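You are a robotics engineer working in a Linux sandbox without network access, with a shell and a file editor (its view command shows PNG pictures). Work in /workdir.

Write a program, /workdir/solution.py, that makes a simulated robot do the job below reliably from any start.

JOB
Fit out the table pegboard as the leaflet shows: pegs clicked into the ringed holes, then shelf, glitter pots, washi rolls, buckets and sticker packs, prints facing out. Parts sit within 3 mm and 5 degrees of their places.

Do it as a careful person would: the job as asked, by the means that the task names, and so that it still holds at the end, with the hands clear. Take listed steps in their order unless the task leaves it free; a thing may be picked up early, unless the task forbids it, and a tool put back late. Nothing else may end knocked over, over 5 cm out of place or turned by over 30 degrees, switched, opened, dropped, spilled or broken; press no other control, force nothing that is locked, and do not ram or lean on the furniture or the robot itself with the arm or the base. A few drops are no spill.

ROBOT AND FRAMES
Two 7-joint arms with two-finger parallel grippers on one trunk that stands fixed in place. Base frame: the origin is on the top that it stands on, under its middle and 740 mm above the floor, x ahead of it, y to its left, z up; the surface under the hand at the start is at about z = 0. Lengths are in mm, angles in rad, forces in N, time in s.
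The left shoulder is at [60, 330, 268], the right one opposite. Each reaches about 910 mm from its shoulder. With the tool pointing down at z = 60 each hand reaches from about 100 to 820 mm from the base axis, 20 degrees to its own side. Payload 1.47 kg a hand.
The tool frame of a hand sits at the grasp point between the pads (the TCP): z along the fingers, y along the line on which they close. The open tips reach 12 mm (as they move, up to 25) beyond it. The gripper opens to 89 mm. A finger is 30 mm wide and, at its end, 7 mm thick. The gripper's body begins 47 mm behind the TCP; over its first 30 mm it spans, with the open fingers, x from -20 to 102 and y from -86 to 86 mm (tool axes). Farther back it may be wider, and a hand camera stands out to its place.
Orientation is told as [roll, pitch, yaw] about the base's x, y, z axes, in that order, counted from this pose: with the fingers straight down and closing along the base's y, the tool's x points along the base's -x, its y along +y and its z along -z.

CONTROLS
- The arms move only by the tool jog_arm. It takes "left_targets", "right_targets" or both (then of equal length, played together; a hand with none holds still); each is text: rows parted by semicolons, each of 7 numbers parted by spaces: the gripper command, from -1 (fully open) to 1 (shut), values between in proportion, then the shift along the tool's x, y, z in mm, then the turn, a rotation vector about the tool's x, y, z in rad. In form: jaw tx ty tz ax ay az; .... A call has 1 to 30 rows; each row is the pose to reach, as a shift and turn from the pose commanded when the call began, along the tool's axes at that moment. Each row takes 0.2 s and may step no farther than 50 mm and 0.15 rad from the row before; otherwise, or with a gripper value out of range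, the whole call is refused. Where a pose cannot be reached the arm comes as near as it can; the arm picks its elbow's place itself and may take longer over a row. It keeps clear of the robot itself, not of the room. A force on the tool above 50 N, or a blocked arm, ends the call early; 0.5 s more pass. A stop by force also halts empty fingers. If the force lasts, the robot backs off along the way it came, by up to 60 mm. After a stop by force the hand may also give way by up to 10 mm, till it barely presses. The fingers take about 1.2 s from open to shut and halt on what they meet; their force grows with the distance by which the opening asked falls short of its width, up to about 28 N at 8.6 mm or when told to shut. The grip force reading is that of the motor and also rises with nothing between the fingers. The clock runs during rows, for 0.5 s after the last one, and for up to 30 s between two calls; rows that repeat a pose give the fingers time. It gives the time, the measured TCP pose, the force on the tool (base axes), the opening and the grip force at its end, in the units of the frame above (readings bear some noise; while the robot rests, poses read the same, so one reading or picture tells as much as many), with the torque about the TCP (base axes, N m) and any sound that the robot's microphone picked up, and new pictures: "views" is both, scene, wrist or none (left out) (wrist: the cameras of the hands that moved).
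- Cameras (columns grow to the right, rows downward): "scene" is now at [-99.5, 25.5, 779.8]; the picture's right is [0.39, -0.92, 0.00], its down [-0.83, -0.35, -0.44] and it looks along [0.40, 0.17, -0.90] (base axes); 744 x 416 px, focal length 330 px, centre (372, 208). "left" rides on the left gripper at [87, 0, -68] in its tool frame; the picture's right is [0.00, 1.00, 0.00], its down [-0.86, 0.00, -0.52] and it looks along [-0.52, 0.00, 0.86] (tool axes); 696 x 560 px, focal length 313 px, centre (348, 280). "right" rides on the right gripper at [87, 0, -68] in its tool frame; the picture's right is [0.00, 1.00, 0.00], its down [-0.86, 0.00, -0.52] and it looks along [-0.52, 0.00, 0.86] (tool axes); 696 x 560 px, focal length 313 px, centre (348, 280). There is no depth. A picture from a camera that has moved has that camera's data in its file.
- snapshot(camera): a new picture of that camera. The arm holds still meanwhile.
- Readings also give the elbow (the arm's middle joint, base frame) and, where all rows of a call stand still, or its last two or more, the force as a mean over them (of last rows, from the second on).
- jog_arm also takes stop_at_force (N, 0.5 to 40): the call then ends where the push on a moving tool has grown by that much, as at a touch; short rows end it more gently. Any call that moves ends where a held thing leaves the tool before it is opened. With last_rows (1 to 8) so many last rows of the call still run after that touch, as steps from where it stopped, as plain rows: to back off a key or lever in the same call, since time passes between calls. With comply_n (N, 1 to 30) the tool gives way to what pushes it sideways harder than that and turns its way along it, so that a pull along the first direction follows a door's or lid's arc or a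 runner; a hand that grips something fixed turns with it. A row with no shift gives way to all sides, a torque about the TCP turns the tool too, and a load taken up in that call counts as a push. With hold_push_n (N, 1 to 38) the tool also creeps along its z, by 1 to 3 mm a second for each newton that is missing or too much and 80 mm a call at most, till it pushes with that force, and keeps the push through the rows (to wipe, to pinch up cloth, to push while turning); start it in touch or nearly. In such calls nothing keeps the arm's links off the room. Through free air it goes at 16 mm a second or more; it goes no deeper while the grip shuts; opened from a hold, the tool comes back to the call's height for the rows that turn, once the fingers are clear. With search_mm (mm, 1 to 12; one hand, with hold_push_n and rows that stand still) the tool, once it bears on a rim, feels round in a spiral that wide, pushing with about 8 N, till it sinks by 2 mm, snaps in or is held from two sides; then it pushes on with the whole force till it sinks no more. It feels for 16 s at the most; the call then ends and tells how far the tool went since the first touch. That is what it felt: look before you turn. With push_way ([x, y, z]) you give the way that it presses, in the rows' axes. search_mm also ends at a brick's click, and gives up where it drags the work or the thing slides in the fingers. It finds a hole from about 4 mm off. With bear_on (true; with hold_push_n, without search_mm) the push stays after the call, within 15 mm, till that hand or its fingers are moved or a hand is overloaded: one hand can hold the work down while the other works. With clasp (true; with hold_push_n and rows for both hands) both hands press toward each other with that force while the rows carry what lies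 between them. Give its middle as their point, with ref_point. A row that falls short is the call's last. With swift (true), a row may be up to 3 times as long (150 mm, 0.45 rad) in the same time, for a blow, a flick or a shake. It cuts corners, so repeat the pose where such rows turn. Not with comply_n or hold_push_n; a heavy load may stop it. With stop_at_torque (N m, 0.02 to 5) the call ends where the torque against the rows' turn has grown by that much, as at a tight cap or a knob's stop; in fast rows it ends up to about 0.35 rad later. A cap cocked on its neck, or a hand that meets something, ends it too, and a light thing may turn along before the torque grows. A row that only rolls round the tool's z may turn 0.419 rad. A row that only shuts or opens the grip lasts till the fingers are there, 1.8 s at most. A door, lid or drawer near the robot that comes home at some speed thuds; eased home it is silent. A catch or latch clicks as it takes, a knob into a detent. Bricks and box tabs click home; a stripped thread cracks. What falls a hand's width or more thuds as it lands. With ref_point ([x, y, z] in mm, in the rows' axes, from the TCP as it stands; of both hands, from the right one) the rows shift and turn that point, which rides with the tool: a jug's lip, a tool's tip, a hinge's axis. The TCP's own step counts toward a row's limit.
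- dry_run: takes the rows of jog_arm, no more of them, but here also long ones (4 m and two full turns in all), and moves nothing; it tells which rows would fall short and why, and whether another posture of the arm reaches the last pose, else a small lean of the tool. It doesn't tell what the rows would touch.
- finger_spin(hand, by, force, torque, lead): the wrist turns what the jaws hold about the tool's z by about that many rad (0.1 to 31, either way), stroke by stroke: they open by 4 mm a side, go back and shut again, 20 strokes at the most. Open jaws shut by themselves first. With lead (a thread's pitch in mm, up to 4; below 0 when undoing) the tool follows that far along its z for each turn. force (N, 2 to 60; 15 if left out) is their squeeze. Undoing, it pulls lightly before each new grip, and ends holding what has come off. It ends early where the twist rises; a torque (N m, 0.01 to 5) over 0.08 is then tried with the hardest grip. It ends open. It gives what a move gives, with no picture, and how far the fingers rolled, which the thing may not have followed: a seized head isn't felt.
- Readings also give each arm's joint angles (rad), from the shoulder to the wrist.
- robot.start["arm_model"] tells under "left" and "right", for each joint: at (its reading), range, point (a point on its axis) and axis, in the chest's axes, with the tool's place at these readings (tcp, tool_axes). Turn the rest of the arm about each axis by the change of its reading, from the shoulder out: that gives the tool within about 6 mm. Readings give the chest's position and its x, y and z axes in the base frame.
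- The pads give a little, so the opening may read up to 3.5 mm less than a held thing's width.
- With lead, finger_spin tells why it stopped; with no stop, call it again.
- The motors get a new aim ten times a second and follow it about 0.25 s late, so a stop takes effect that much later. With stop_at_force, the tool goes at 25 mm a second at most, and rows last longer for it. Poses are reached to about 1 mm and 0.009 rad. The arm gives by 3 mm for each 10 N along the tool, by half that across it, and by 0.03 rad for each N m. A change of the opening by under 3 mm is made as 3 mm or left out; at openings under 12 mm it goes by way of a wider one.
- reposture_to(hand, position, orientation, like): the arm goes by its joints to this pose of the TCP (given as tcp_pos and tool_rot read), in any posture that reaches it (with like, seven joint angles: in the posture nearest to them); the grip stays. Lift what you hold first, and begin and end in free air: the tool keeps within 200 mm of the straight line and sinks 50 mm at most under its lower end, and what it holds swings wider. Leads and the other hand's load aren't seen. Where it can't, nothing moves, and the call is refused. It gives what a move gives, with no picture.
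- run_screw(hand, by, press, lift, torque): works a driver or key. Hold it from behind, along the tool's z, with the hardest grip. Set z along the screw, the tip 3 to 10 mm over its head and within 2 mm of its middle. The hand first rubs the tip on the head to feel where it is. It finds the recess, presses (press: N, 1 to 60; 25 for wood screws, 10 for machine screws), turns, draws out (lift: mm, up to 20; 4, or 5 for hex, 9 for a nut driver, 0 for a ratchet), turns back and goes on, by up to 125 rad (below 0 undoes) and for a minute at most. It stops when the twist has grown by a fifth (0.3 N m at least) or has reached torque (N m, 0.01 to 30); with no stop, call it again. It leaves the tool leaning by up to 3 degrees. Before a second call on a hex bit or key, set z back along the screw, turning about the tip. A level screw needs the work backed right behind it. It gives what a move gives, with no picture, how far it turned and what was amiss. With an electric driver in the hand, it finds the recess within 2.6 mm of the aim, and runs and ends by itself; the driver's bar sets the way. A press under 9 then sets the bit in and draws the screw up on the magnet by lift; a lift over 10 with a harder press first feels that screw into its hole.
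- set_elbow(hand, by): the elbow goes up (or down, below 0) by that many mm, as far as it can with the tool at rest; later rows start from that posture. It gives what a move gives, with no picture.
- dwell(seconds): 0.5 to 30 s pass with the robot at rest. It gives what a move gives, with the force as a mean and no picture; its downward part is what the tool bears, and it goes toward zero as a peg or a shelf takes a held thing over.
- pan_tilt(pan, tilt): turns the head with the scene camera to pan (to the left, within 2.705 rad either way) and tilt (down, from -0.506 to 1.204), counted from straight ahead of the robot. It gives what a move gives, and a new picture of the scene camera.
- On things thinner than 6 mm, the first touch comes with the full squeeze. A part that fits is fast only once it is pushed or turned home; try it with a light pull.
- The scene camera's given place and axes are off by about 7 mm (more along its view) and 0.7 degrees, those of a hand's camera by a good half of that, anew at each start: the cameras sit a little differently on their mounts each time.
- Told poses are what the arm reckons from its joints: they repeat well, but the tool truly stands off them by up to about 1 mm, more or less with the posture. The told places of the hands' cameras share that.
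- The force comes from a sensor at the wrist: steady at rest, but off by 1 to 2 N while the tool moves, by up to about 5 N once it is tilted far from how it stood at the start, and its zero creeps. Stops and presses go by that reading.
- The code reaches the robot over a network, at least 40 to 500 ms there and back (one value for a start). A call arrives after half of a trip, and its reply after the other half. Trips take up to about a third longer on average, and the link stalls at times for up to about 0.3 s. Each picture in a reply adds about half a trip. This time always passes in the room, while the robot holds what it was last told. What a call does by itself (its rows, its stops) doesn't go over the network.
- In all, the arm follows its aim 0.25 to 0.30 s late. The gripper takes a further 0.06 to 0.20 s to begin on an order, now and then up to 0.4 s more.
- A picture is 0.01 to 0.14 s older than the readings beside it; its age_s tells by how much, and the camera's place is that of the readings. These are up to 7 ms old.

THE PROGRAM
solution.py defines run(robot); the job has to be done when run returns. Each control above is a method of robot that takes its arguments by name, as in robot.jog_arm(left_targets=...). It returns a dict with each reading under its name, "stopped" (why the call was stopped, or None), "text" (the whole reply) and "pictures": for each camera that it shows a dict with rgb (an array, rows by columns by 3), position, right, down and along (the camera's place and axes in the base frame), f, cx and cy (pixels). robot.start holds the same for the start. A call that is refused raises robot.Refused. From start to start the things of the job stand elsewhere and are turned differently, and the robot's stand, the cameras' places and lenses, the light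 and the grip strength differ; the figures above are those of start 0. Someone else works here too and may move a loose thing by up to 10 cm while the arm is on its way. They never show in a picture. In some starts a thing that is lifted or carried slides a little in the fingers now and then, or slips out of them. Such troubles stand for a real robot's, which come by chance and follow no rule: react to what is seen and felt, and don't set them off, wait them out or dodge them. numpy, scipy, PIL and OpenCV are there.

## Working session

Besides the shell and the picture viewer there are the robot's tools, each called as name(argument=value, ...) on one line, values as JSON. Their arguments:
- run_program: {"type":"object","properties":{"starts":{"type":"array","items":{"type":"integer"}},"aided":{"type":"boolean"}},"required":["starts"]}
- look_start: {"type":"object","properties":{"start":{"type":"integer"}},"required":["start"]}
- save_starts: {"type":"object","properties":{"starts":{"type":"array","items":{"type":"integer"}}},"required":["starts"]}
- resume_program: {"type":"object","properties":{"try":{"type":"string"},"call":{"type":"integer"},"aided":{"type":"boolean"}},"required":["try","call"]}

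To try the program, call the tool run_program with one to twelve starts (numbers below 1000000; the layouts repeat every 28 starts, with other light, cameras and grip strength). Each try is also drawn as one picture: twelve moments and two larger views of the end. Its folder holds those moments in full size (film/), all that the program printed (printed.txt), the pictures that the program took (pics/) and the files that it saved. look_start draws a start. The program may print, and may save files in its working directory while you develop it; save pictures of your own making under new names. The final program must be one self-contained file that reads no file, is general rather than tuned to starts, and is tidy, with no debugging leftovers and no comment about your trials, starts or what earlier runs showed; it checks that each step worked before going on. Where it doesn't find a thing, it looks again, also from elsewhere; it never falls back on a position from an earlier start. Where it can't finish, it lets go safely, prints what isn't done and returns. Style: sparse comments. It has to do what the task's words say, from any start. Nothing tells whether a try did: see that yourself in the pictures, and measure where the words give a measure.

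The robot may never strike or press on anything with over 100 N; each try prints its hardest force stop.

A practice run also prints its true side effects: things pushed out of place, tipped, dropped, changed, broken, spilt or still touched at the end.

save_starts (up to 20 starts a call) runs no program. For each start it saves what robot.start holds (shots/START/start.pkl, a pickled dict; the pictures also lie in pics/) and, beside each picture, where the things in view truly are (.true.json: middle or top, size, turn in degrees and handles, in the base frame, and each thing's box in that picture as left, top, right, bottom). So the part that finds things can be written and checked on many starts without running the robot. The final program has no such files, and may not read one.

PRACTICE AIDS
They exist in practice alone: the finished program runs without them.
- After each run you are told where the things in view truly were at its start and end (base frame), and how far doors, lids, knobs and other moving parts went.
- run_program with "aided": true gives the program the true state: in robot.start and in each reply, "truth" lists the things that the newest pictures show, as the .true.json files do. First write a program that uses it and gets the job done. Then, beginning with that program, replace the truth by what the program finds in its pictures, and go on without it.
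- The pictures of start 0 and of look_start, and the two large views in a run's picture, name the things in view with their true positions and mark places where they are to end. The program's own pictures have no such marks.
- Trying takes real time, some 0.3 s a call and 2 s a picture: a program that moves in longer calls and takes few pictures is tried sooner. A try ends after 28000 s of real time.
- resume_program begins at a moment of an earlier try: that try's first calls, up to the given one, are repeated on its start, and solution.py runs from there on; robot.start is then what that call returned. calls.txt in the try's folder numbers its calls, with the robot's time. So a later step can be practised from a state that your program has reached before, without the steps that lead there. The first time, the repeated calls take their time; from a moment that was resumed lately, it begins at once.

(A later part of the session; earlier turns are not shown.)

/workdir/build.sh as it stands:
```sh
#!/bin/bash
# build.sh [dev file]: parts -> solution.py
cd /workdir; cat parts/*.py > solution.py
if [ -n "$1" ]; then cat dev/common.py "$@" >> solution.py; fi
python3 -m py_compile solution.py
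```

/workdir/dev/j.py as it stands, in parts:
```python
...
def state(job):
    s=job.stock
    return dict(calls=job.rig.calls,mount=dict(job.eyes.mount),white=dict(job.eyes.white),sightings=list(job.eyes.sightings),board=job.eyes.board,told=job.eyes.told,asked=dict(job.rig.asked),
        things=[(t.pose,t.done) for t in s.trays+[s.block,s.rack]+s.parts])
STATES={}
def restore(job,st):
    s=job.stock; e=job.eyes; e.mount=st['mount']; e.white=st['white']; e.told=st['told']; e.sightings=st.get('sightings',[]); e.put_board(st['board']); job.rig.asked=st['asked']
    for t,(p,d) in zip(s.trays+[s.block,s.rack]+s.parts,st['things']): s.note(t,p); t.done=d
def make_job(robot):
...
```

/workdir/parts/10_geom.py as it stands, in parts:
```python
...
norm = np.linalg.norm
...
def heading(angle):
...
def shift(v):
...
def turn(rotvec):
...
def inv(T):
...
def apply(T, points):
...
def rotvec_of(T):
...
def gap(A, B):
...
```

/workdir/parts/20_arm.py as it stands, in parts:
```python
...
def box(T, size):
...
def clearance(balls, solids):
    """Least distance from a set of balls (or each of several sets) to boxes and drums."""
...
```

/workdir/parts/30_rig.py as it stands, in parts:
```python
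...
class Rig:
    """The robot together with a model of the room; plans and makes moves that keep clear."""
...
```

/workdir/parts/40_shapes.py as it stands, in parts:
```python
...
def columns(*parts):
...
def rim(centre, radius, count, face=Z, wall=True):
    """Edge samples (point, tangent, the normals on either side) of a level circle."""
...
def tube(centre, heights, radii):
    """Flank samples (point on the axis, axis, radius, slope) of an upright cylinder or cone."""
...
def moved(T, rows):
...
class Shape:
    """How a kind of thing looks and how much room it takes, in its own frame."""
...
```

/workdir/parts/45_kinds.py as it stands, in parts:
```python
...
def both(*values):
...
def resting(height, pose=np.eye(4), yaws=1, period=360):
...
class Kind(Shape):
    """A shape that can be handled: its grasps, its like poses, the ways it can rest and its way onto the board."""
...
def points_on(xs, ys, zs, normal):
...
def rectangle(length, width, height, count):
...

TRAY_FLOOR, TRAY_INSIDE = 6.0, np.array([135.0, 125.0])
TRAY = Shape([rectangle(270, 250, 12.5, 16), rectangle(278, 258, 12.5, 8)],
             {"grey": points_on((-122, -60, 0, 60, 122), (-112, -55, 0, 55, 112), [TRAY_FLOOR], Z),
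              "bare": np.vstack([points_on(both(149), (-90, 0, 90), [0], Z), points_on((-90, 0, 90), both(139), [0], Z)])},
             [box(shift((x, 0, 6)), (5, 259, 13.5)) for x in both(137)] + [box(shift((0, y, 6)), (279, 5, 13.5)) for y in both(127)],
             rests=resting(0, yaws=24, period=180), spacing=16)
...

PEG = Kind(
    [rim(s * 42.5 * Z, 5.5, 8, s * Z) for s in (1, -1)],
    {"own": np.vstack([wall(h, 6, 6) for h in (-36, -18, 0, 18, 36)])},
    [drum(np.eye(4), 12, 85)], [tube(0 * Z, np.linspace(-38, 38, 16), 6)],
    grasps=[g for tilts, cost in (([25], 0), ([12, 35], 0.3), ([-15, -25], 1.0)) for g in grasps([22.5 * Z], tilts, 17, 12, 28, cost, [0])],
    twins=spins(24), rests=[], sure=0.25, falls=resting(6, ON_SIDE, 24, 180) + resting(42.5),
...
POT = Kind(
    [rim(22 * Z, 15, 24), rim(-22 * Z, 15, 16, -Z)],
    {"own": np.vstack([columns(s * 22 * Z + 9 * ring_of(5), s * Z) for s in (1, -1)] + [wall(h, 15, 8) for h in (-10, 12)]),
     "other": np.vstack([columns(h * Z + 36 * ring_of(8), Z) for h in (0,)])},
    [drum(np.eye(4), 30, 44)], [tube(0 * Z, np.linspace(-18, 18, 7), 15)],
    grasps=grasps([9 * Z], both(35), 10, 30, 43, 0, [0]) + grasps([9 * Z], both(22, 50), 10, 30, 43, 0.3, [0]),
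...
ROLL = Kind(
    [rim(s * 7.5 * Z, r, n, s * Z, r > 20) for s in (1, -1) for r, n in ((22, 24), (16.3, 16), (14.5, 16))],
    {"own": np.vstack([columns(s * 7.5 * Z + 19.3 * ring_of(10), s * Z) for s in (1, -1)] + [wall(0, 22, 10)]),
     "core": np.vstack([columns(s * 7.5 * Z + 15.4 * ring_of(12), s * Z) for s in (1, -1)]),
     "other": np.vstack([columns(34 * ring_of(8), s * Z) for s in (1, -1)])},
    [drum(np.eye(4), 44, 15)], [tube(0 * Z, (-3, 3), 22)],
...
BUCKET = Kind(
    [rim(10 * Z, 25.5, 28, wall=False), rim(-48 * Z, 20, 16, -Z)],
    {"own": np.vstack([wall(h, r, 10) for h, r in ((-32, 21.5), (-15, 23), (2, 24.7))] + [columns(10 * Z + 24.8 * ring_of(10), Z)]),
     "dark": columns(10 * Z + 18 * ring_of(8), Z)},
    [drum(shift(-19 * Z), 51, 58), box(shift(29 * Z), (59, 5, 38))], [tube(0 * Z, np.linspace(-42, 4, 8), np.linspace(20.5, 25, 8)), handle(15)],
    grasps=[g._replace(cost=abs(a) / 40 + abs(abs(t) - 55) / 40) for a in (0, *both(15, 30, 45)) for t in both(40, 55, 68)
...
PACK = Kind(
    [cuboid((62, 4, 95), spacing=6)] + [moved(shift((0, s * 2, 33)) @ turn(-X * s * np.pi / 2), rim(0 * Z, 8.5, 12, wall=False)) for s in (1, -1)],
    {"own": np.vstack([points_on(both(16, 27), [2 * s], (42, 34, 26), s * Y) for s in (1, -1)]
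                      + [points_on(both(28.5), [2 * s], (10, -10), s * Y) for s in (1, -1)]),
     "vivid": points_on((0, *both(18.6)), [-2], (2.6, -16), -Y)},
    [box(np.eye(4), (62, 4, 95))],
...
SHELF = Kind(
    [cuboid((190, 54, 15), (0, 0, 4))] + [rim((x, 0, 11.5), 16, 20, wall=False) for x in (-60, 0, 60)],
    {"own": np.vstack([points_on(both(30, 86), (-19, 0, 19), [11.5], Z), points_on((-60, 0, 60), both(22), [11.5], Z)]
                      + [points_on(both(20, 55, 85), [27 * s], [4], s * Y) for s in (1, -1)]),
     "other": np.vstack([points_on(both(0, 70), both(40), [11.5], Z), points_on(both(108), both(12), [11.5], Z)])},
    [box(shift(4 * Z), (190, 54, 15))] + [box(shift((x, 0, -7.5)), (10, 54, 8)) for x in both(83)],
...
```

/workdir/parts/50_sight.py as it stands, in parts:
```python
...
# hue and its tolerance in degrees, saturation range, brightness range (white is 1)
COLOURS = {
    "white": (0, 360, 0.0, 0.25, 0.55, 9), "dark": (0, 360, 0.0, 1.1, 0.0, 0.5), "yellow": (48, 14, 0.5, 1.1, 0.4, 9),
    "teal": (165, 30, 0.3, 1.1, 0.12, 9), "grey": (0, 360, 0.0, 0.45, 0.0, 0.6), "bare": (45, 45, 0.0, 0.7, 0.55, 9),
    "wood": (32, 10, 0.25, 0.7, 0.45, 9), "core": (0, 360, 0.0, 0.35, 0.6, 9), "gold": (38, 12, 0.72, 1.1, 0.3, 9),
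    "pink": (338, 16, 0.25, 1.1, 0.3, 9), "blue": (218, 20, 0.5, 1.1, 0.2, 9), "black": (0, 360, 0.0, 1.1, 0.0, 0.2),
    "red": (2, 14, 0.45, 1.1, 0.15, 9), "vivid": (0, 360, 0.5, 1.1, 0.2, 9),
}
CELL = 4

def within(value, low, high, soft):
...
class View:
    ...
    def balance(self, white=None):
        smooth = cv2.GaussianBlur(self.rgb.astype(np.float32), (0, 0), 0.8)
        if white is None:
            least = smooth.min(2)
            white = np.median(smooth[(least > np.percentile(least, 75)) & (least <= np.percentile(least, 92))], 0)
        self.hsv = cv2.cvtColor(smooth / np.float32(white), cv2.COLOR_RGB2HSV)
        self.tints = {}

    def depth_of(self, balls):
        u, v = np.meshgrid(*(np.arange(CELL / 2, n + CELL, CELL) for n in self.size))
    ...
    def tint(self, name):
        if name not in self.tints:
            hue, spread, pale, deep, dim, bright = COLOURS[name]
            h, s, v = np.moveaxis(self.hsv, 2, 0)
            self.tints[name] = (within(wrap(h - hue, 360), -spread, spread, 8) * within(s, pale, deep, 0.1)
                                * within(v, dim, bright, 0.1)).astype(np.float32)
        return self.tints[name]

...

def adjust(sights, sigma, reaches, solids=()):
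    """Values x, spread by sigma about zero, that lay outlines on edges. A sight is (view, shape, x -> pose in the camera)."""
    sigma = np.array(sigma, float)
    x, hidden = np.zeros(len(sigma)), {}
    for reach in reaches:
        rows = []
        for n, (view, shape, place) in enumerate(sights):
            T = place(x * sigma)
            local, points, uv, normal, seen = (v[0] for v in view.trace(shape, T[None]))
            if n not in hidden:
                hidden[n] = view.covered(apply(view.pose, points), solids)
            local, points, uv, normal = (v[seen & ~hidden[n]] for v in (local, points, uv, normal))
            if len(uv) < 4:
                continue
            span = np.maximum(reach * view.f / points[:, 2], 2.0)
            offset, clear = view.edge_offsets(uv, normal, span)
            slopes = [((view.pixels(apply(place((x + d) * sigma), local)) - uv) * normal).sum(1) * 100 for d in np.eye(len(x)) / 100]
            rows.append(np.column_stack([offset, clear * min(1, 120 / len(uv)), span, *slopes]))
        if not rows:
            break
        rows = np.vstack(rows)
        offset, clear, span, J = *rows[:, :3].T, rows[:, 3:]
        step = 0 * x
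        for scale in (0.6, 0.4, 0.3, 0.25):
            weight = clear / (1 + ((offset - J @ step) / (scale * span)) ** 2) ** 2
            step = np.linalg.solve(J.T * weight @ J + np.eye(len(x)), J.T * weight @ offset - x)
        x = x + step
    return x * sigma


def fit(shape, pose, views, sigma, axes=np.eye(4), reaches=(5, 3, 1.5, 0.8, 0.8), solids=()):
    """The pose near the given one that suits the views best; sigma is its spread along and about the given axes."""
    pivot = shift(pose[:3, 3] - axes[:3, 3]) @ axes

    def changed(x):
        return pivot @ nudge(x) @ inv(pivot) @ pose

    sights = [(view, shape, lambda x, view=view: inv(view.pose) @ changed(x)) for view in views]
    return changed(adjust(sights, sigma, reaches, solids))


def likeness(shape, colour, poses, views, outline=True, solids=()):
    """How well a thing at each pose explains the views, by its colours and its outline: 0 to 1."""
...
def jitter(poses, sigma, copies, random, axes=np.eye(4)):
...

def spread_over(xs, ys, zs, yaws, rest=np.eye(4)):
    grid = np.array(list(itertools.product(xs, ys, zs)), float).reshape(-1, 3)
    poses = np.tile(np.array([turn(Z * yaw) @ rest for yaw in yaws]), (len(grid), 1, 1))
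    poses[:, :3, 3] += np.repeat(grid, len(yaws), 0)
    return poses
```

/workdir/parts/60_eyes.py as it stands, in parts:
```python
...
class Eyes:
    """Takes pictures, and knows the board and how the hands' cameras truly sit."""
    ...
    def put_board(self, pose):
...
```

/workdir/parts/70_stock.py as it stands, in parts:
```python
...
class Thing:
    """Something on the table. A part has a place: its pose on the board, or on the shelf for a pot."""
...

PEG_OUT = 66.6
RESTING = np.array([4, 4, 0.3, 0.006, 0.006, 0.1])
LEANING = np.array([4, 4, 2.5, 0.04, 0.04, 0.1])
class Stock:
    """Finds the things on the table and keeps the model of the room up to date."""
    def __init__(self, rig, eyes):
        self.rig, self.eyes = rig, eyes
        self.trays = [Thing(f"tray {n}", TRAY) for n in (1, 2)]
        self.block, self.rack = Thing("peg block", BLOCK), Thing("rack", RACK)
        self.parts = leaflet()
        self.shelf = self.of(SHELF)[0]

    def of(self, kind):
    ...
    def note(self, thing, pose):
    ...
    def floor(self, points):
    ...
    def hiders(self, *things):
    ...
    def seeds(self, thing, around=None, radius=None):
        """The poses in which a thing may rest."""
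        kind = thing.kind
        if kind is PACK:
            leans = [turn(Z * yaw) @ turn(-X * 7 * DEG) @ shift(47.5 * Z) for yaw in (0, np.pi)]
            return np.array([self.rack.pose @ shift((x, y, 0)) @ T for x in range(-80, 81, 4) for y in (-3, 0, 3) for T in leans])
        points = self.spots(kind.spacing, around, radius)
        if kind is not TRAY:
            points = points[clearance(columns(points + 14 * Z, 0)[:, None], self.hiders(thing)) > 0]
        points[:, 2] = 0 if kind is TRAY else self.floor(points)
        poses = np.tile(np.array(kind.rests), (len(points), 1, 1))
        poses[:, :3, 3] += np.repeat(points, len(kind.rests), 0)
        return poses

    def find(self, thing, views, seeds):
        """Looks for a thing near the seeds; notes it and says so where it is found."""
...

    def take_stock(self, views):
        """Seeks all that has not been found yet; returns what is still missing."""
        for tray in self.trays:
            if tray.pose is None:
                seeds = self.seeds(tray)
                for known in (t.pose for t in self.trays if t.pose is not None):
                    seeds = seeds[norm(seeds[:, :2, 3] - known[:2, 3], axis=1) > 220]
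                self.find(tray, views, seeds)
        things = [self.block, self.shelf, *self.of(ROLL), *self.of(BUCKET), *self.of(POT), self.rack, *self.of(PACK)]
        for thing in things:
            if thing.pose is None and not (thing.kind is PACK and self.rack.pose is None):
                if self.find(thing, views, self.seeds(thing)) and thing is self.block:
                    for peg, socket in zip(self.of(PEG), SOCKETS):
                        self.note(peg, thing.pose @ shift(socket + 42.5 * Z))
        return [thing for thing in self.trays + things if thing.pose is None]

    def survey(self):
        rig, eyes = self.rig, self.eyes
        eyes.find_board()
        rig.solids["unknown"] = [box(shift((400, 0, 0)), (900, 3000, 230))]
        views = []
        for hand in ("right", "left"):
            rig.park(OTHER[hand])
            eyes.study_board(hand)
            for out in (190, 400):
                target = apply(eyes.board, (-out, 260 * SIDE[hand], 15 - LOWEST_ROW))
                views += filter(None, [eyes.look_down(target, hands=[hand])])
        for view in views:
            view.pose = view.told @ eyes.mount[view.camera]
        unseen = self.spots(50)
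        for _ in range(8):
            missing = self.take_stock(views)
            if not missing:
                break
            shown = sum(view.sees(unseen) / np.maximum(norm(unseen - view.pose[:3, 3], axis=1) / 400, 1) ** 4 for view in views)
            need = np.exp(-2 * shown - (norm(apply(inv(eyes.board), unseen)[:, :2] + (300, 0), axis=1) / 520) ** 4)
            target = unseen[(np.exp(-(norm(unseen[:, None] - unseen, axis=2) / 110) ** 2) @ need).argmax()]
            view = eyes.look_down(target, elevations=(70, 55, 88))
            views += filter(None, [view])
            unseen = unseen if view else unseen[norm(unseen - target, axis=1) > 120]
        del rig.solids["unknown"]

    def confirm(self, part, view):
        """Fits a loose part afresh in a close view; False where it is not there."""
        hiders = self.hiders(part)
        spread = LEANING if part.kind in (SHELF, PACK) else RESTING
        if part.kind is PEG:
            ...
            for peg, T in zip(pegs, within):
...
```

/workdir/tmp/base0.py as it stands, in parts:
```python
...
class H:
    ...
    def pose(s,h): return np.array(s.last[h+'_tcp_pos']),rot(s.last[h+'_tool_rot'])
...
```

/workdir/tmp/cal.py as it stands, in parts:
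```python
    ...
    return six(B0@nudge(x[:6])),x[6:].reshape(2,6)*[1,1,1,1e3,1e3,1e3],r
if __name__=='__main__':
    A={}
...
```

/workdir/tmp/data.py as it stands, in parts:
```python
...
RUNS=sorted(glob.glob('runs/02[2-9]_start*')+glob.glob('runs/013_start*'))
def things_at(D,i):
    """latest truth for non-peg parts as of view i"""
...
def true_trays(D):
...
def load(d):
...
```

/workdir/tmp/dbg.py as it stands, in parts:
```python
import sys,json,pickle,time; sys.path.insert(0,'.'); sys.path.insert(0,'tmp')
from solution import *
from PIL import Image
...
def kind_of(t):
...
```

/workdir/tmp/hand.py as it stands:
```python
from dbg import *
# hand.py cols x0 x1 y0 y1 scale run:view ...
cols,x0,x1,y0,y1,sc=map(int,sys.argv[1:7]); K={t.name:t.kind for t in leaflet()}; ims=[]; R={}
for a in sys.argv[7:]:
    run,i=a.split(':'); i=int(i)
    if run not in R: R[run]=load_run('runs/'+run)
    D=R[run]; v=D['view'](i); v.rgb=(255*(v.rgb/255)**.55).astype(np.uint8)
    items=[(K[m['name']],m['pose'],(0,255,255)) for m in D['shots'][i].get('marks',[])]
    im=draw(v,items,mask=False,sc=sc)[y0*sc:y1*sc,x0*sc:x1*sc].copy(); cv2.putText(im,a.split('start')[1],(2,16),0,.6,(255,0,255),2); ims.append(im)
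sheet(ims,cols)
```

View /workdir/tmp/m0.png

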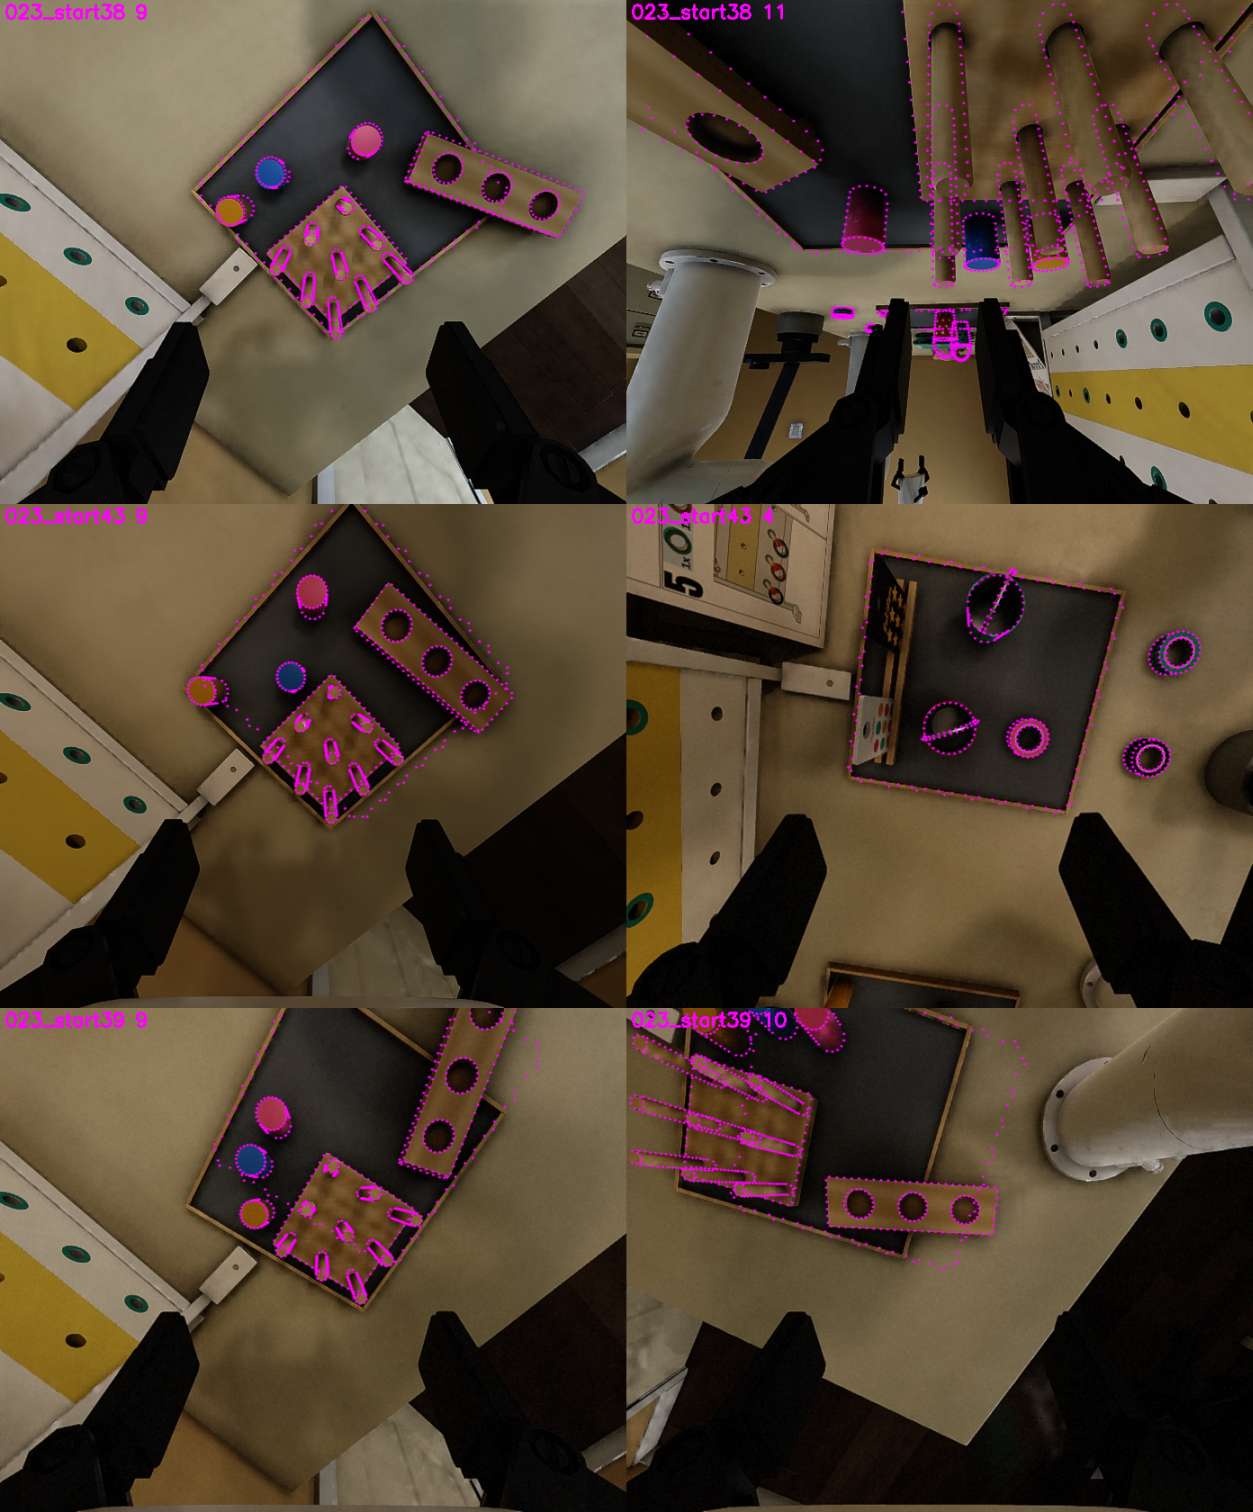

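```bash
cd /workdir && sed -i "s/for m in D\['shots'\]\[i\].get('marks',\[\])\]/for m in D['shots'][i].get('marks',[]) if 'pose' in m]/" tmp/hand.py && rm tmp/m0.png && python3 tmp/hand.py 4 270 426 200 450 2 023_start30:59 023_start30:60 023_start33:54 023_start33:55 023_start46:54 023_start33:39 023_start39:15 023_start37:78
```

```text
(no output)
```

View /workdir/tmp/m0.png

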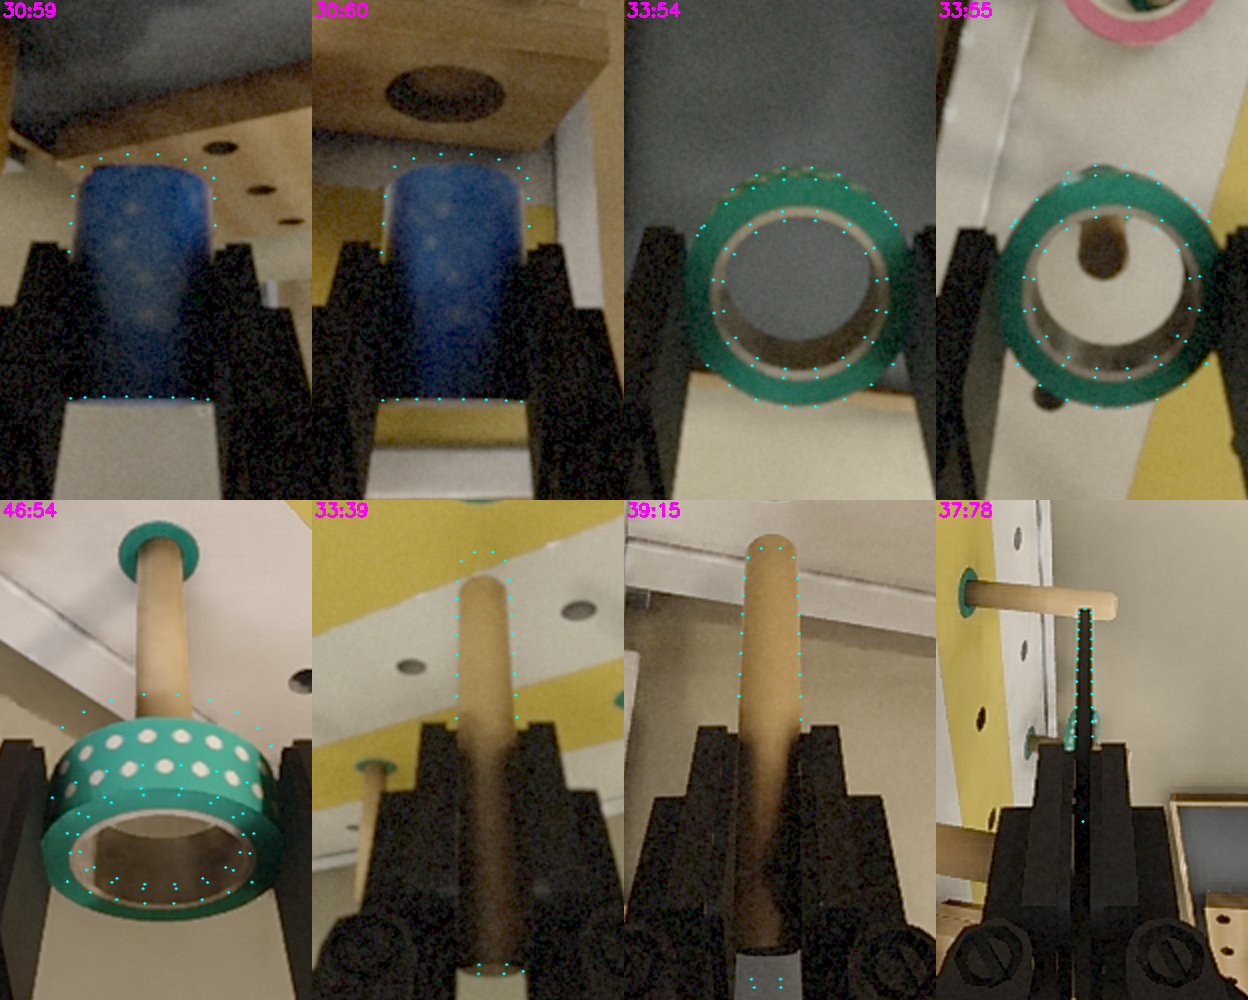

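```bash
cd /workdir
python3 - <<'E'
p='parts/45_kinds.py'; s=open(p).read()
a=s.index('TRAY_FLOOR, TRAY_INSIDE'); b=s.index('PEG = Kind(')
s=s[:a]+'''def tray(edges, wood, insert):
    border = [(x, y) for x in both(1) for y in both(0, 0.4, 0.8)] + [(x, y) for y in both(1) for x in both(0, 0.4, 0.8)]
    inner, outer = (columns([(*np.where(np.abs(p) == 1, TRAY_INSIDE + d, TRAY_INSIDE) * p, z) for p in border], Z) for d, z in ((-9, 6), (14, 0)))
    rims = [box(shift((x, 0, 6)), (5, 260, 13.5)) for x in both(137.5)] + [box(shift((0, y, 6)), (280, 5, 13.5)) for y in both(127.5)]
    return Shape([rectangle(*TRAY_INSIDE * 2, 12.5, 16), rectangle(279, 259, 12.5, 8), *edges], {"dim": inner, "light": outer, "wood": wood},
                 rims + [insert], rests=resting(0, yaws=48), spacing=16, sure=0.6)


TRAY_FLOOR, TRAY_INSIDE = 6.0, np.array([135.5, 125.5])
BLOCK, RACK = shift((60, 45, 0)), shift((95, 0, TRAY_FLOOR)) @ turn(Z * np.pi / 2)
SOCKETS = [BLOCK @ shift((x, y, 48.5)) for x in (-45, 0, 45) for y in (-45, 0, 45)]
PEG_TRAY = tray([moved(BLOCK, rectangle(120, 120, 24, 14))], moved(BLOCK, points_on(both(22, 55), both(22, 55), [24], Z)),
                box(BLOCK @ shift(15 * Z), (120, 120, 19)))
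RACK_TRAY = tray([moved(RACK @ shift(y * Y), rectangle(200, 8.5, 16, 10)[np.r_[10:20, 30:40]]) for y in both(7.75)],
                 moved(RACK, points_on(np.linspace(-94, 94, 11), both(7.75), [16], Z)), box(RACK @ shift(8 * Z), (200, 25, 17)))

'''+s[b:]
s=s.replace("[rim(s * 42.5 * Z, 5.5, 8, s * Z) for s in (1, -1)],","[rim(s * 42.3 * Z, 5.5, 14, s * Z) for s in (1, -1)],")
s=s.replace("[tube(0 * Z, np.linspace(-38, 38, 16), 6)]","[tube(0 * Z, np.linspace(-38, 38, 12), 6)]")
open(p,'w').write(s)

p='parts/50_sight.py'; s=open(p).read()
a=s.index('COLOURS = {'); b=s.index('CELL = 4')
s=s[:a]+'''COLOURS = {
    "white": (0, 360, 0.0, 0.25, 0.5, 9), "dark": (0, 360, 0.0, 1.1, 0.0, 0.5), "yellow": (48, 14, 0.5, 1.1, 0.4, 9),
    "teal": (165, 30, 0.3, 1.1, 0.07, 9), "wood": (32, 8, 0.28, 0.82, 0.16, 9), "core": (0, 360, 0.0, 0.38, 0.4, 9),
    "gold": (37, 11, 0.76, 1.1, 0.14, 9), "pink": (340, 16, 0.3, 1.1, 0.14, 9), "blue": (220, 18, 0.5, 1.1, 0.1, 9),
    "black": (0, 360, 0.0, 1.1, 0.0, 0.22), "red": (3, 13, 0.5, 1.1, 0.09, 9), "vivid": (0, 360, 0.5, 1.1, 0.2, 9),
}
'''+s[b:]
s=s.replace('''        self.tints = {}

    def depth_of''','''        contrast = self.level / cv2.blur(self.level, (41, 41))
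        self.tints = {"dim": within(contrast, 0, 0.9, 0.12), "light": within(contrast, 1.05, 9, 0.12)}

    def depth_of''')
s=s.replace("* within(v, dim, bright, 0.1)).astype(np.float32)","* within(np.sqrt(v), np.sqrt(dim), np.sqrt(bright), 0.1)).astype(np.float32)")
open(p,'w').write(s)
E
sed -n '/^class Stock/,$p' parts/70_stock.py > /dev/null; python3 - <<'E'
p='/workdir/parts/70_stock.py'; s=open(p).read()
s=s.replace('''        self.trays = [Thing(f"tray {n}", TRAY) for n in (1, 2)]
        self.block, self.rack = Thing("peg block", BLOCK), Thing("rack", RACK)
''','''        self.trays = self.peg_tray, self.rack_tray = Thing("peg tray", PEG_TRAY), Thing("rack tray", RACK_TRAY)
''')
s=s.replace("return np.array([self.rack.pose @ shift((x, y, 0)) @ T","return np.array([self.rack_tray.pose @ RACK @ shift((x, y, 0)) @ T")
s=s.replace('''        if kind is not TRAY:
            points = points[clearance(columns(points + 14 * Z, 0)[:, None], self.hiders(thing)) > 0]
        points[:, 2] = 0 if kind is TRAY else self.floor(points)
''','''        if thing not in self.trays:
            points = points[clearance(columns(points + 14 * Z, 0)[:, None], self.hiders(thing)) > 0]
            points[:, 2] = self.floor(points)
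''')
a=s.index('    def take_stock'); b=s.index('    def survey')
s=s[:a]+'''    def take_stock(self, views):
        """Seeks all that has not been found yet; returns what is still missing."""
        things = [*self.trays, self.shelf, *self.of(ROLL), *self.of(BUCKET), *self.of(POT), *self.of(PACK)]
        for thing in things:
            if thing.pose is None and not (thing.kind is PACK and self.rack_tray.pose is None):
                if self.find(thing, views, self.seeds(thing)) and thing is self.peg_tray:
                    for peg, socket in zip(self.of(PEG), SOCKETS):
                        self.note(peg, thing.pose @ socket)
        return [thing for thing in things if thing.pose is None]

'''+s[b:]
open(p,'w').write(s)
p='/workdir/dev/j.py'; s=open(p).read()
s=s.replace("s.trays+[s.block,s.rack]+s.parts","[*s.trays,*s.parts]")
s=s.replace("def restore(job,st):\n","def restore(job,st):\n    if len(st['things'])==24: st['things']=st['things'][:2]+st['things'][4:]\n")
open(p,'w').write(s)
E
./build.sh dev/j.py; cat > tmp/sur.py <<'E'
from data import *
def world(D,i):
    class R: start=dict(D['shots'][i]['now'])
    rig=Rig(R); eyes=Eyes.__new__(Eyes); eyes.rig=rig; eyes.mount=D['mount']; eyes.white=D['white']; eyes.told=D['told']; eyes.sightings=[]; eyes.put_board(D['board']); return rig,eyes,Stock(rig,eyes)
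def survey_views(D):
    idx=[i for i,s in enumerate(D['shots'][:20]) if s['camera']!='scene' and not s.get('marks') and s['told'][2,2]<-0.8 and abs(s['told'][2,3]-350)<14][:4]
    return idx
if __name__=='__main__':
  for d in [r for r in RUNS if len(sys.argv)<2 or any(r.endswith('t'+a) for a in sys.argv[1:])]:
    D=load(d); idx=survey_views(D); rig,eyes,S=world(D,idx[-1]); t0=time.time()
    miss=S.take_stock([D['view'](i) for i in idx]); tr=things_at(D,idx[-1]); o=f'{d[5:]} {len(idx)} {time.time()-t0:.0f}s'
    for t,T in zip(S.trays,true_trays(D)): o+=f' T{getattr(t,"likely",0):.2f}'+('!' if t.pose is None else f'/{gap(t.pose,T)[0]:.0f}')
    for t in tr.values():
        k,c,T=kind_of(t); p=[p for p in S.of(k) if p.colour==c][0]; e=None if p.pose is None else norm(p.pose[:3,3]-T[:3,3])
        if e is None or e>2.6 or p.likely<k.sure+.07: o+=f' | {p.name} {getattr(p,"likely",0):.2f} '+('MISS' if e is None else f'{(p.pose[:3,3]-T[:3,3]).round()}')
    print(o,flush=True)
E
python3 tmp/sur.py
```

```text
013_start0 4 45s T0.71/4 T0.74/1 | star pack 0.72 [ 4. -1.  1.]
013_start17 4 45s T0.82/1 T0.74/2 | star pack 0.68 [ 3. -0.  1.] | dot pack 0.72 [ 1. -0.  3.]
013_start19 3 32s T0.68/3 T0.66/6 | teal bucket 0.64 [2. 3. 0.] | star pack 0.72 [ 3. -0. -0.]
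013_start21 4 44s T0.70/1 T0.75/2 | star pack 0.73 [ 3. -0.  1.] | dot pack 0.75 [2. 0. 2.]
013_start24 3 30s T0.57! T0.73/3 | shelf 0.88 [ 1.  1. -4.] | gold pot 0.68 [ 2. -1. -6.] | pink pot 0.76 [ 3. -1. -6.] | blue pot 0.72 [ 1. -1. -6.] | black roll 0.88 [ 3. -2.  0.] | teal roll 0.48 MISS | star pack 0.69 [ 3. -2. -0.] | dot pack 0.71 [ 3. -1.  0.]
013_start4 4 44s T0.75/2 T0.75/2 | shelf 0.88 [ 1.  0. -3.] | pink roll 0.86 [ 4. -1. -0.] | red bucket 0.69 [ 1. -3. -0.] | star pack 0.66 [ 2. -2. -2.] | dot pack 0.77 [ 2. -2. -2.]
022_start0 4 44s T0.71/3 T0.75/1 | teal roll 0.91 [ 1. -2.  0.] | star pack 0.63 [ 3. -2.  2.] | dot pack 0.73 [ 1. -1.  2.]
022_start2 4 44s T0.79/2 T0.73/3 | star pack 0.77 [ 3. -1.  1.] | teal roll 0.90 [-2.  1. -0.]
022_start8 4 43s T0.75/1 T0.71/2 | teal bucket 0.69 [-2. -2.  0.] | red bucket 0.66 [ 1. -3. -0.] | star pack 0.75 [ 4. -4. -2.] | dot pack 0.77 [-1. -3.  2.]
023_start30 4 43s T0.78/2 T0.72/0 | star pack 0.69 [ 3. -1. -1.]
023_start33 4 43s T0.68/4 T0.68/1 | star pack 0.74 [ 3. -1.  2.] | dot pack 0.74 [ 0. -1.  3.]
023_start37 4 44s T0.76/1 T0.77/0 | star pack 0.73 [0. 1. 3.]
023_start38 4 43s T0.70/2 T0.75/3 | blue pot 0.81 [-2.  2.  0.] | teal bucket 0.70 [-3.  0.  0.]
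Still running in the background as job /tmp/bash_jobs.1000/9a2ad0d6d9db (pid 5147).
```

```bash
cd /workdir && cat /tmp/bash_jobs.1000/9a2ad0d6d9db/stdout | tail -4; python3 - <<'E'
p='/workdir/parts/70_stock.py'; s=open(p).read()
a=s.index('    def confirm(')
s=s[:a]+'''    def in_block(self):
        """The pegs that still stand in the block, each with its socket."""
        tray = self.peg_tray.pose
        return [(peg, socket) for peg in self.of(PEG) if peg.pose is not None and tray is not None
                for socket in SOCKETS if gap(tray @ socket, peg.pose)[0] < 8]

    def confirm_block(self, views):
        standing = self.in_block()
        sockets = [inv(BLOCK) @ socket for _, socket in standing]
        whole = Shape([rectangle(120, 120, 24, 14)] + [moved(T, PEG.edges[:14]) for T in sockets],
                      {"wood": np.vstack([moved(T, PEG.patches["own"][6:]) for T in sockets])},
                      tubes=[np.c_[apply(T, PEG.tubes[3:, :3]), PEG.tubes[3:, 3:]] for T in sockets])
        likely, pose = relocate(whole, None, self.peg_tray.pose @ BLOCK, views, (2.5, 2.5, 0.4, 0.004, 0.004, 0.02),
                                solids=self.hiders(*self.of(PEG)))
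        self.peg_tray.likely = likely
        if likely > BLOCK_SURE:
            self.note(self.peg_tray, pose @ inv(BLOCK))
            for peg, socket in standing:
                self.note(peg, self.peg_tray.pose @ socket)
        return likely > BLOCK_SURE

    def confirm(self, part, views):
        """Fits a loose part afresh in close views; False where it is not there."""
        if part in dict(self.in_block()):
            found = self.confirm_block(views)
            part.likely = likeness(PEG, part.colour, part.pose[None], views, True, self.hiders(*self.of(PEG)))[0]
            return found
        part.likely, pose = relocate(part.kind, part.colour, part.pose, views, self.spread(part) * 0.6, solids=self.hiders(part))
        if part.likely > part.kind.sure - 0.15:
            self.note(part, pose)
        return part.likely > part.kind.sure - 0.15

    @staticmethod
    def spread(thing):
        return LEANING if thing.kind in (SHELF, PACK) else RESTING
'''
s=s.replace("PEG_OUT = 66.6\n","PEG_OUT, BLOCK_SURE = 66.6, 0.45\n")
open(p,'w').write(s)
p='/workdir/parts/50_sight.py'; s=open(p).read()
s=s.replace('''def spread_over(''','''def relocate(shape, colour, pose, views, sigma, axes=np.eye(4), solids=()):
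    """(likeness, pose) of a thing that is thought to be at pose, give or take sigma."""
    seeds = jitter(pose[None], np.array(sigma), 900, np.random.default_rng(0), axes)
    starts = seeds[np.argsort(-likeness(shape, colour, seeds, views))[:4]]
    poses = np.array([fit(shape, pose, views, sigma, axes, reaches, solids, start)
                      for start, reaches in [(pose, (4, 2.5, 1.5, 0.8, 0.8))] + [(T, (2, 1.2, 0.8, 0.8)) for T in starts]])
    scores = [likeness(shape, colour, T[None], views, True, solids)[0] for T in poses]
    return max(scores), poses[np.argmax(scores)]


def spread_over(''')
s=s.replace('''def adjust(sights, sigma, reaches, solids=()):''','''def adjust(sights, sigma, reaches, solids=(), start=0.0):''')
s=s.replace("x, hidden = np.zeros(len(sigma)), {}","x, hidden = start / sigma, {}")
s=s.replace('''reaches=(5, 3, 1.5, 0.8, 0.8), solids=()):
    """The pose near''','''reaches=(5, 3, 1.5, 0.8, 0.8), solids=(), start=None):
    """The pose near''')
s=s.replace('''    return changed(adjust(sights, sigma, reaches, solids))''','''    first = np.eye(4) if start is None else inv(pivot) @ start @ inv(pose) @ pivot
    return changed(adjust(sights, sigma, reaches, solids, np.r_[first[:3, 3], rotvec_of(first)]))''')
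open(p,'w').write(s)
E
./build.sh dev/j.py; cat > tmp/cf.py <<'E'
from sur import *
import collections
R=collections.defaultdict(list); rng=np.random.default_rng(1); kinds=sys.argv[1].split(',')
for d in [r for r in RUNS if '023' in r]:
    D=load(d); TT=true_trays(D)
    for i,s in enumerate(D['shots']):
        for m in s.get('marks',[]):
            if m['what']!='confirm' or not any(k in m['name'] for k in kinds): continue
            rig,eyes,S=world(D,i); v=D['view'](i); part=[p for p in S.parts if p.name==m['name']][0]
            for t,T in zip(S.trays,TT): S.note(t,T)
            for t in things_at(D,i).values():
                k,c,T=kind_of(t); S.note([p for p in S.of(k) if p.colour==c][0],T)
            off=shift(heading(rng.uniform(0,7))*rng.uniform(1,5))
            if part.kind is PEG:
                n=int(part.name[-1])-1
                if n%2: continue
                S.note(S.peg_tray,off@TT[0]); near=min(SOCKETS,key=lambda T:gap(TT[0]@T,m['pose'])[0]); st=D['states'][part.name]['things'][-20:-11]
                for p,(T,done) in zip(S.of(PEG),st):
                    if not done: S.note(p,S.peg_tray.pose@min(SOCKETS,key=lambda K:gap(TT[0]@K,T)[0]))
                true=TT[0]@near
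            else: true=part.pose; S.note(part,off@true)
            t0=time.time(); ok=S.confirm(part,[v]); dt=time.time()-t0; e=part.pose[:3,3]-true[:3,3]; L=part.likely; LB=getattr(S.peg_tray,'likely',0)
            if part.kind is PEG:
                gone=[K for K in SOCKETS if not any(K is k for _,k in S.in_block())]
                A=max([likeness(PEG,'wood',(S.peg_tray.pose@K)[None],[v],True,S.hiders(*S.of(PEG)))[0] for K in gone]+[0])
            else:
                S.note(part,shift(heading(rng.uniform(0,7))*rng.uniform(15,50))@true); S.confirm(part,[v]); A=part.likely
            R[part.name.split()[-1] if part.kind is not PEG else 'peg'].append((L,LB,A,norm(e),dt))
            if not ok or norm(e)>2.5: print(d[-2:],i,part.name,ok,f'{L:.2f} {LB:.2f}',e.round(1))
for k,a in R.items():
    a=np.array(a); print(k,len(a),'L',np.percentile(a[:,0],[0,10,50]),'block',np.percentile(a[:,1],[0,10,50]),'absent',np.percentile(a[:,2],[50,90,100]),'err',np.percentile(a[:,3],[50,90,100]),'t',a[:,4].mean().round(1))
E
python3 tmp/cf.py peg > tmp/o1 & python3 tmp/cf.py pot,roll,bucket,pack,shelf; wait; cat tmp/o1
```

```text
023_start33 4 43s T0.68/4 T0.68/1 | star pack 0.74 [ 3. -1.  2.] | dot pack 0.74 [ 0. -1.  3.]
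023_start37 4 44s T0.76/1 T0.77/0 | star pack 0.73 [0. 1. 3.]
023_start38 4 43s T0.70/2 T0.75/3 | blue pot 0.81 [-2.  2.  0.] | teal bucket 0.70 [-3.  0.  0.]
023_start39 4 44s T0.66/4 T0.77/3 | pink roll 0.88 [-2. -1.  0.] | teal roll 0.91 [-3. -1. -0.] | star pack 0.71 [-1. -1.  2.] | dot pack 0.78 [-2. -1.  1.]Traceback (most recent call last):
  File "/workdir/tmp/cf.py", line 22, in <module>
    t0=time.time(); ok=S.confirm(part,[v]); dt=time.time()-t0; e=part.pose[:3,3]-true[:3,3]; L=part.likely; LB=getattr(S.peg_tray,'likely',0)
                       ~~~~~~~~~^^^^^^^^^^
  File "/workdir/solution.py", line 1754, in g
    if after: after(self,b,r,*a,**k)
              ~~~~~^^^^^^^^^^^^^^^^^
  File "/workdir/solution.py", line 1759, in <lambda>
    wrap_method(Stock,'confirm',before=lambda s,p,v:p.pose,after=lambda s,b,r,p,v:(say(f'  confirm {p.name} v{v.n} {r} L{p.likely:.2f} moved',(p.pose[:3,3]-b[:3,3]).round(1),vs(s.rig,p,p.pose)),mark(what='confirm',name=p.name,pose=p.pose)))
                                                                                                              ^^^
AttributeError: 'list' object has no attribute 'n'
Traceback (most recent call last):
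  File "/workdir/tmp/cf.py", line 22, in <module>
    t0=time.time(); ok=S.confirm(part,[v]); dt=time.time()-t0; e=part.pose[:3,3]-true[:3,3]; L=part.likely; LB=getattr(S.peg_tray,'likely',0)
                       ~~~~~~~~~^^^^^^^^^^
  File "/workdir/solution.py", line 1754, in g
    if after: after(self,b,r,*a,**k)
              ~~~~~^^^^^^^^^^^^^^^^^
  File "/workdir/solution.py", line 1759, in <lambda>
    wrap_method(Stock,'confirm',before=lambda s,p,v:p.pose,after=lambda s,b,r,p,v:(say(f'  confirm {p.name} v{v.n} {r} L{p.likely:.2f} moved',(p.pose[:3,3]-b[:3,3]).round(1),vs(s.rig,p,p.pose)),mark(what='confirm',name=p.name,pose=p.pose)))
                                                                                                              ^^^
AttributeError: 'list' object has no attribute 'n'
```

```bash
cd /workdir && cat > build.sh <<'E'
#!/bin/bash
# build.sh [dev file]: parts -> solution.py (and tmp/lib.py, the plain parts for offline tools)
cd /workdir; cat parts/*.py > solution.py; cp solution.py tmp/lib.py
if [ -n "$1" ]; then cat dev/common.py "$@" >> solution.py; fi
python3 -m py_compile solution.py
E
sed -i 's/^from solution import \*/from lib import */' tmp/dbg.py; cat >> tmp/rs.py <<'E'
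def restore(job,st):
    if len(st['things'])==24: st['things']=st['things'][:2]+st['things'][4:]
    s=job.stock; e=job.eyes; e.mount=st['mount']; e.white=st['white']; e.told=st['told']; e.sightings=st.get('sightings',[]); e.put_board(st['board']); job.rig.asked=st['asked']
    for t,(p,d) in zip([*s.trays,*s.parts],st['things']): s.note(t,p); t.done=d
E
./build.sh dev/j.py; export OMP_NUM_THREADS=1 OPENBLAS_NUM_THREADS=1; python3 tmp/cf.py peg > tmp/o1 & OMP_NUM_THREADS=1 python3 tmp/cf.py pot,roll,bucket,pack,shelf; wait; cat tmp/o1; tail -3 /tmp/bash_jobs.1000/9a2ad0d6d9db/stdout
```

```text
33 58 red bucket True 0.62 0.00 [ 0.9  2.5 -0. ]
33 59 star pack True 0.47 0.00 [-0.7 -4.2 -0. ]
38 73 star pack True 0.50 0.00 [-0.7  2.6 -0.1]
39 78 star pack True 0.48 0.00 [-1.6 -4.7 -0. ]
43 61 gold pot True 0.68 0.00 [-0.9  2.8 -0.1]
43 63 blue pot True 0.67 0.00 [-0.   2.7 -0. ]
shelf 7 L [0.78 0.78 0.86] block [0. 0. 0.] absent [0.28 0.38 0.51] err [0.85 1.58 1.78] t 0.2
pot 18 L [0.6  0.66 0.72] block [0. 0. 0.] absent [0.15 0.21 0.25] err [0.92 2.47 2.97] t 0.1
roll 21 L [0.71 0.82 0.89] block [0. 0. 0.] absent [0.16 0.27 0.28] err [0.73 1.78 2.07] t 0.2
bucket 14 L [0.54 0.58 0.66] block [0. 0. 0.] absent [0.25 0.4  0.51] err [1.77 2.26 2.64] t 0.2
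pack 12 L [0.47 0.48 0.49] block [0. 0. 0.] absent [0.4  0.44 0.51] err [1.34 4.14 4.96] t 0.1
38 21 peg 5 True 0.61 0.76 [-3.5  0.2  0.1]
38 29 peg 7 True 0.67 0.72 [-4.6 -1.4 -0.4]
38 37 peg 9 True 0.63 0.75 [-2.9 -0.7 -0.2]
peg 40 L [0.47 0.56 0.61] block [0.61 0.66 0.7 ] absent [0.28 0.4  0.52] err [0.9  1.66 4.77] t 0.3
023_start38 4 43s T0.70/2 T0.75/3 | blue pot 0.81 [-2.  2.  0.] | teal bucket 0.70 [-3.  0.  0.]
023_start39 4 44s T0.66/4 T0.77/3 | pink roll 0.88 [-2. -1.  0.] | teal roll 0.91 [-3. -1. -0.] | star pack 0.71 [-1. -1.  2.] | dot pack 0.78 [-2. -1.  1.]
023_start43 4 45s T0.69/4 T0.75/1 | star pack 0.75 [ 3. -0.  0.]
```

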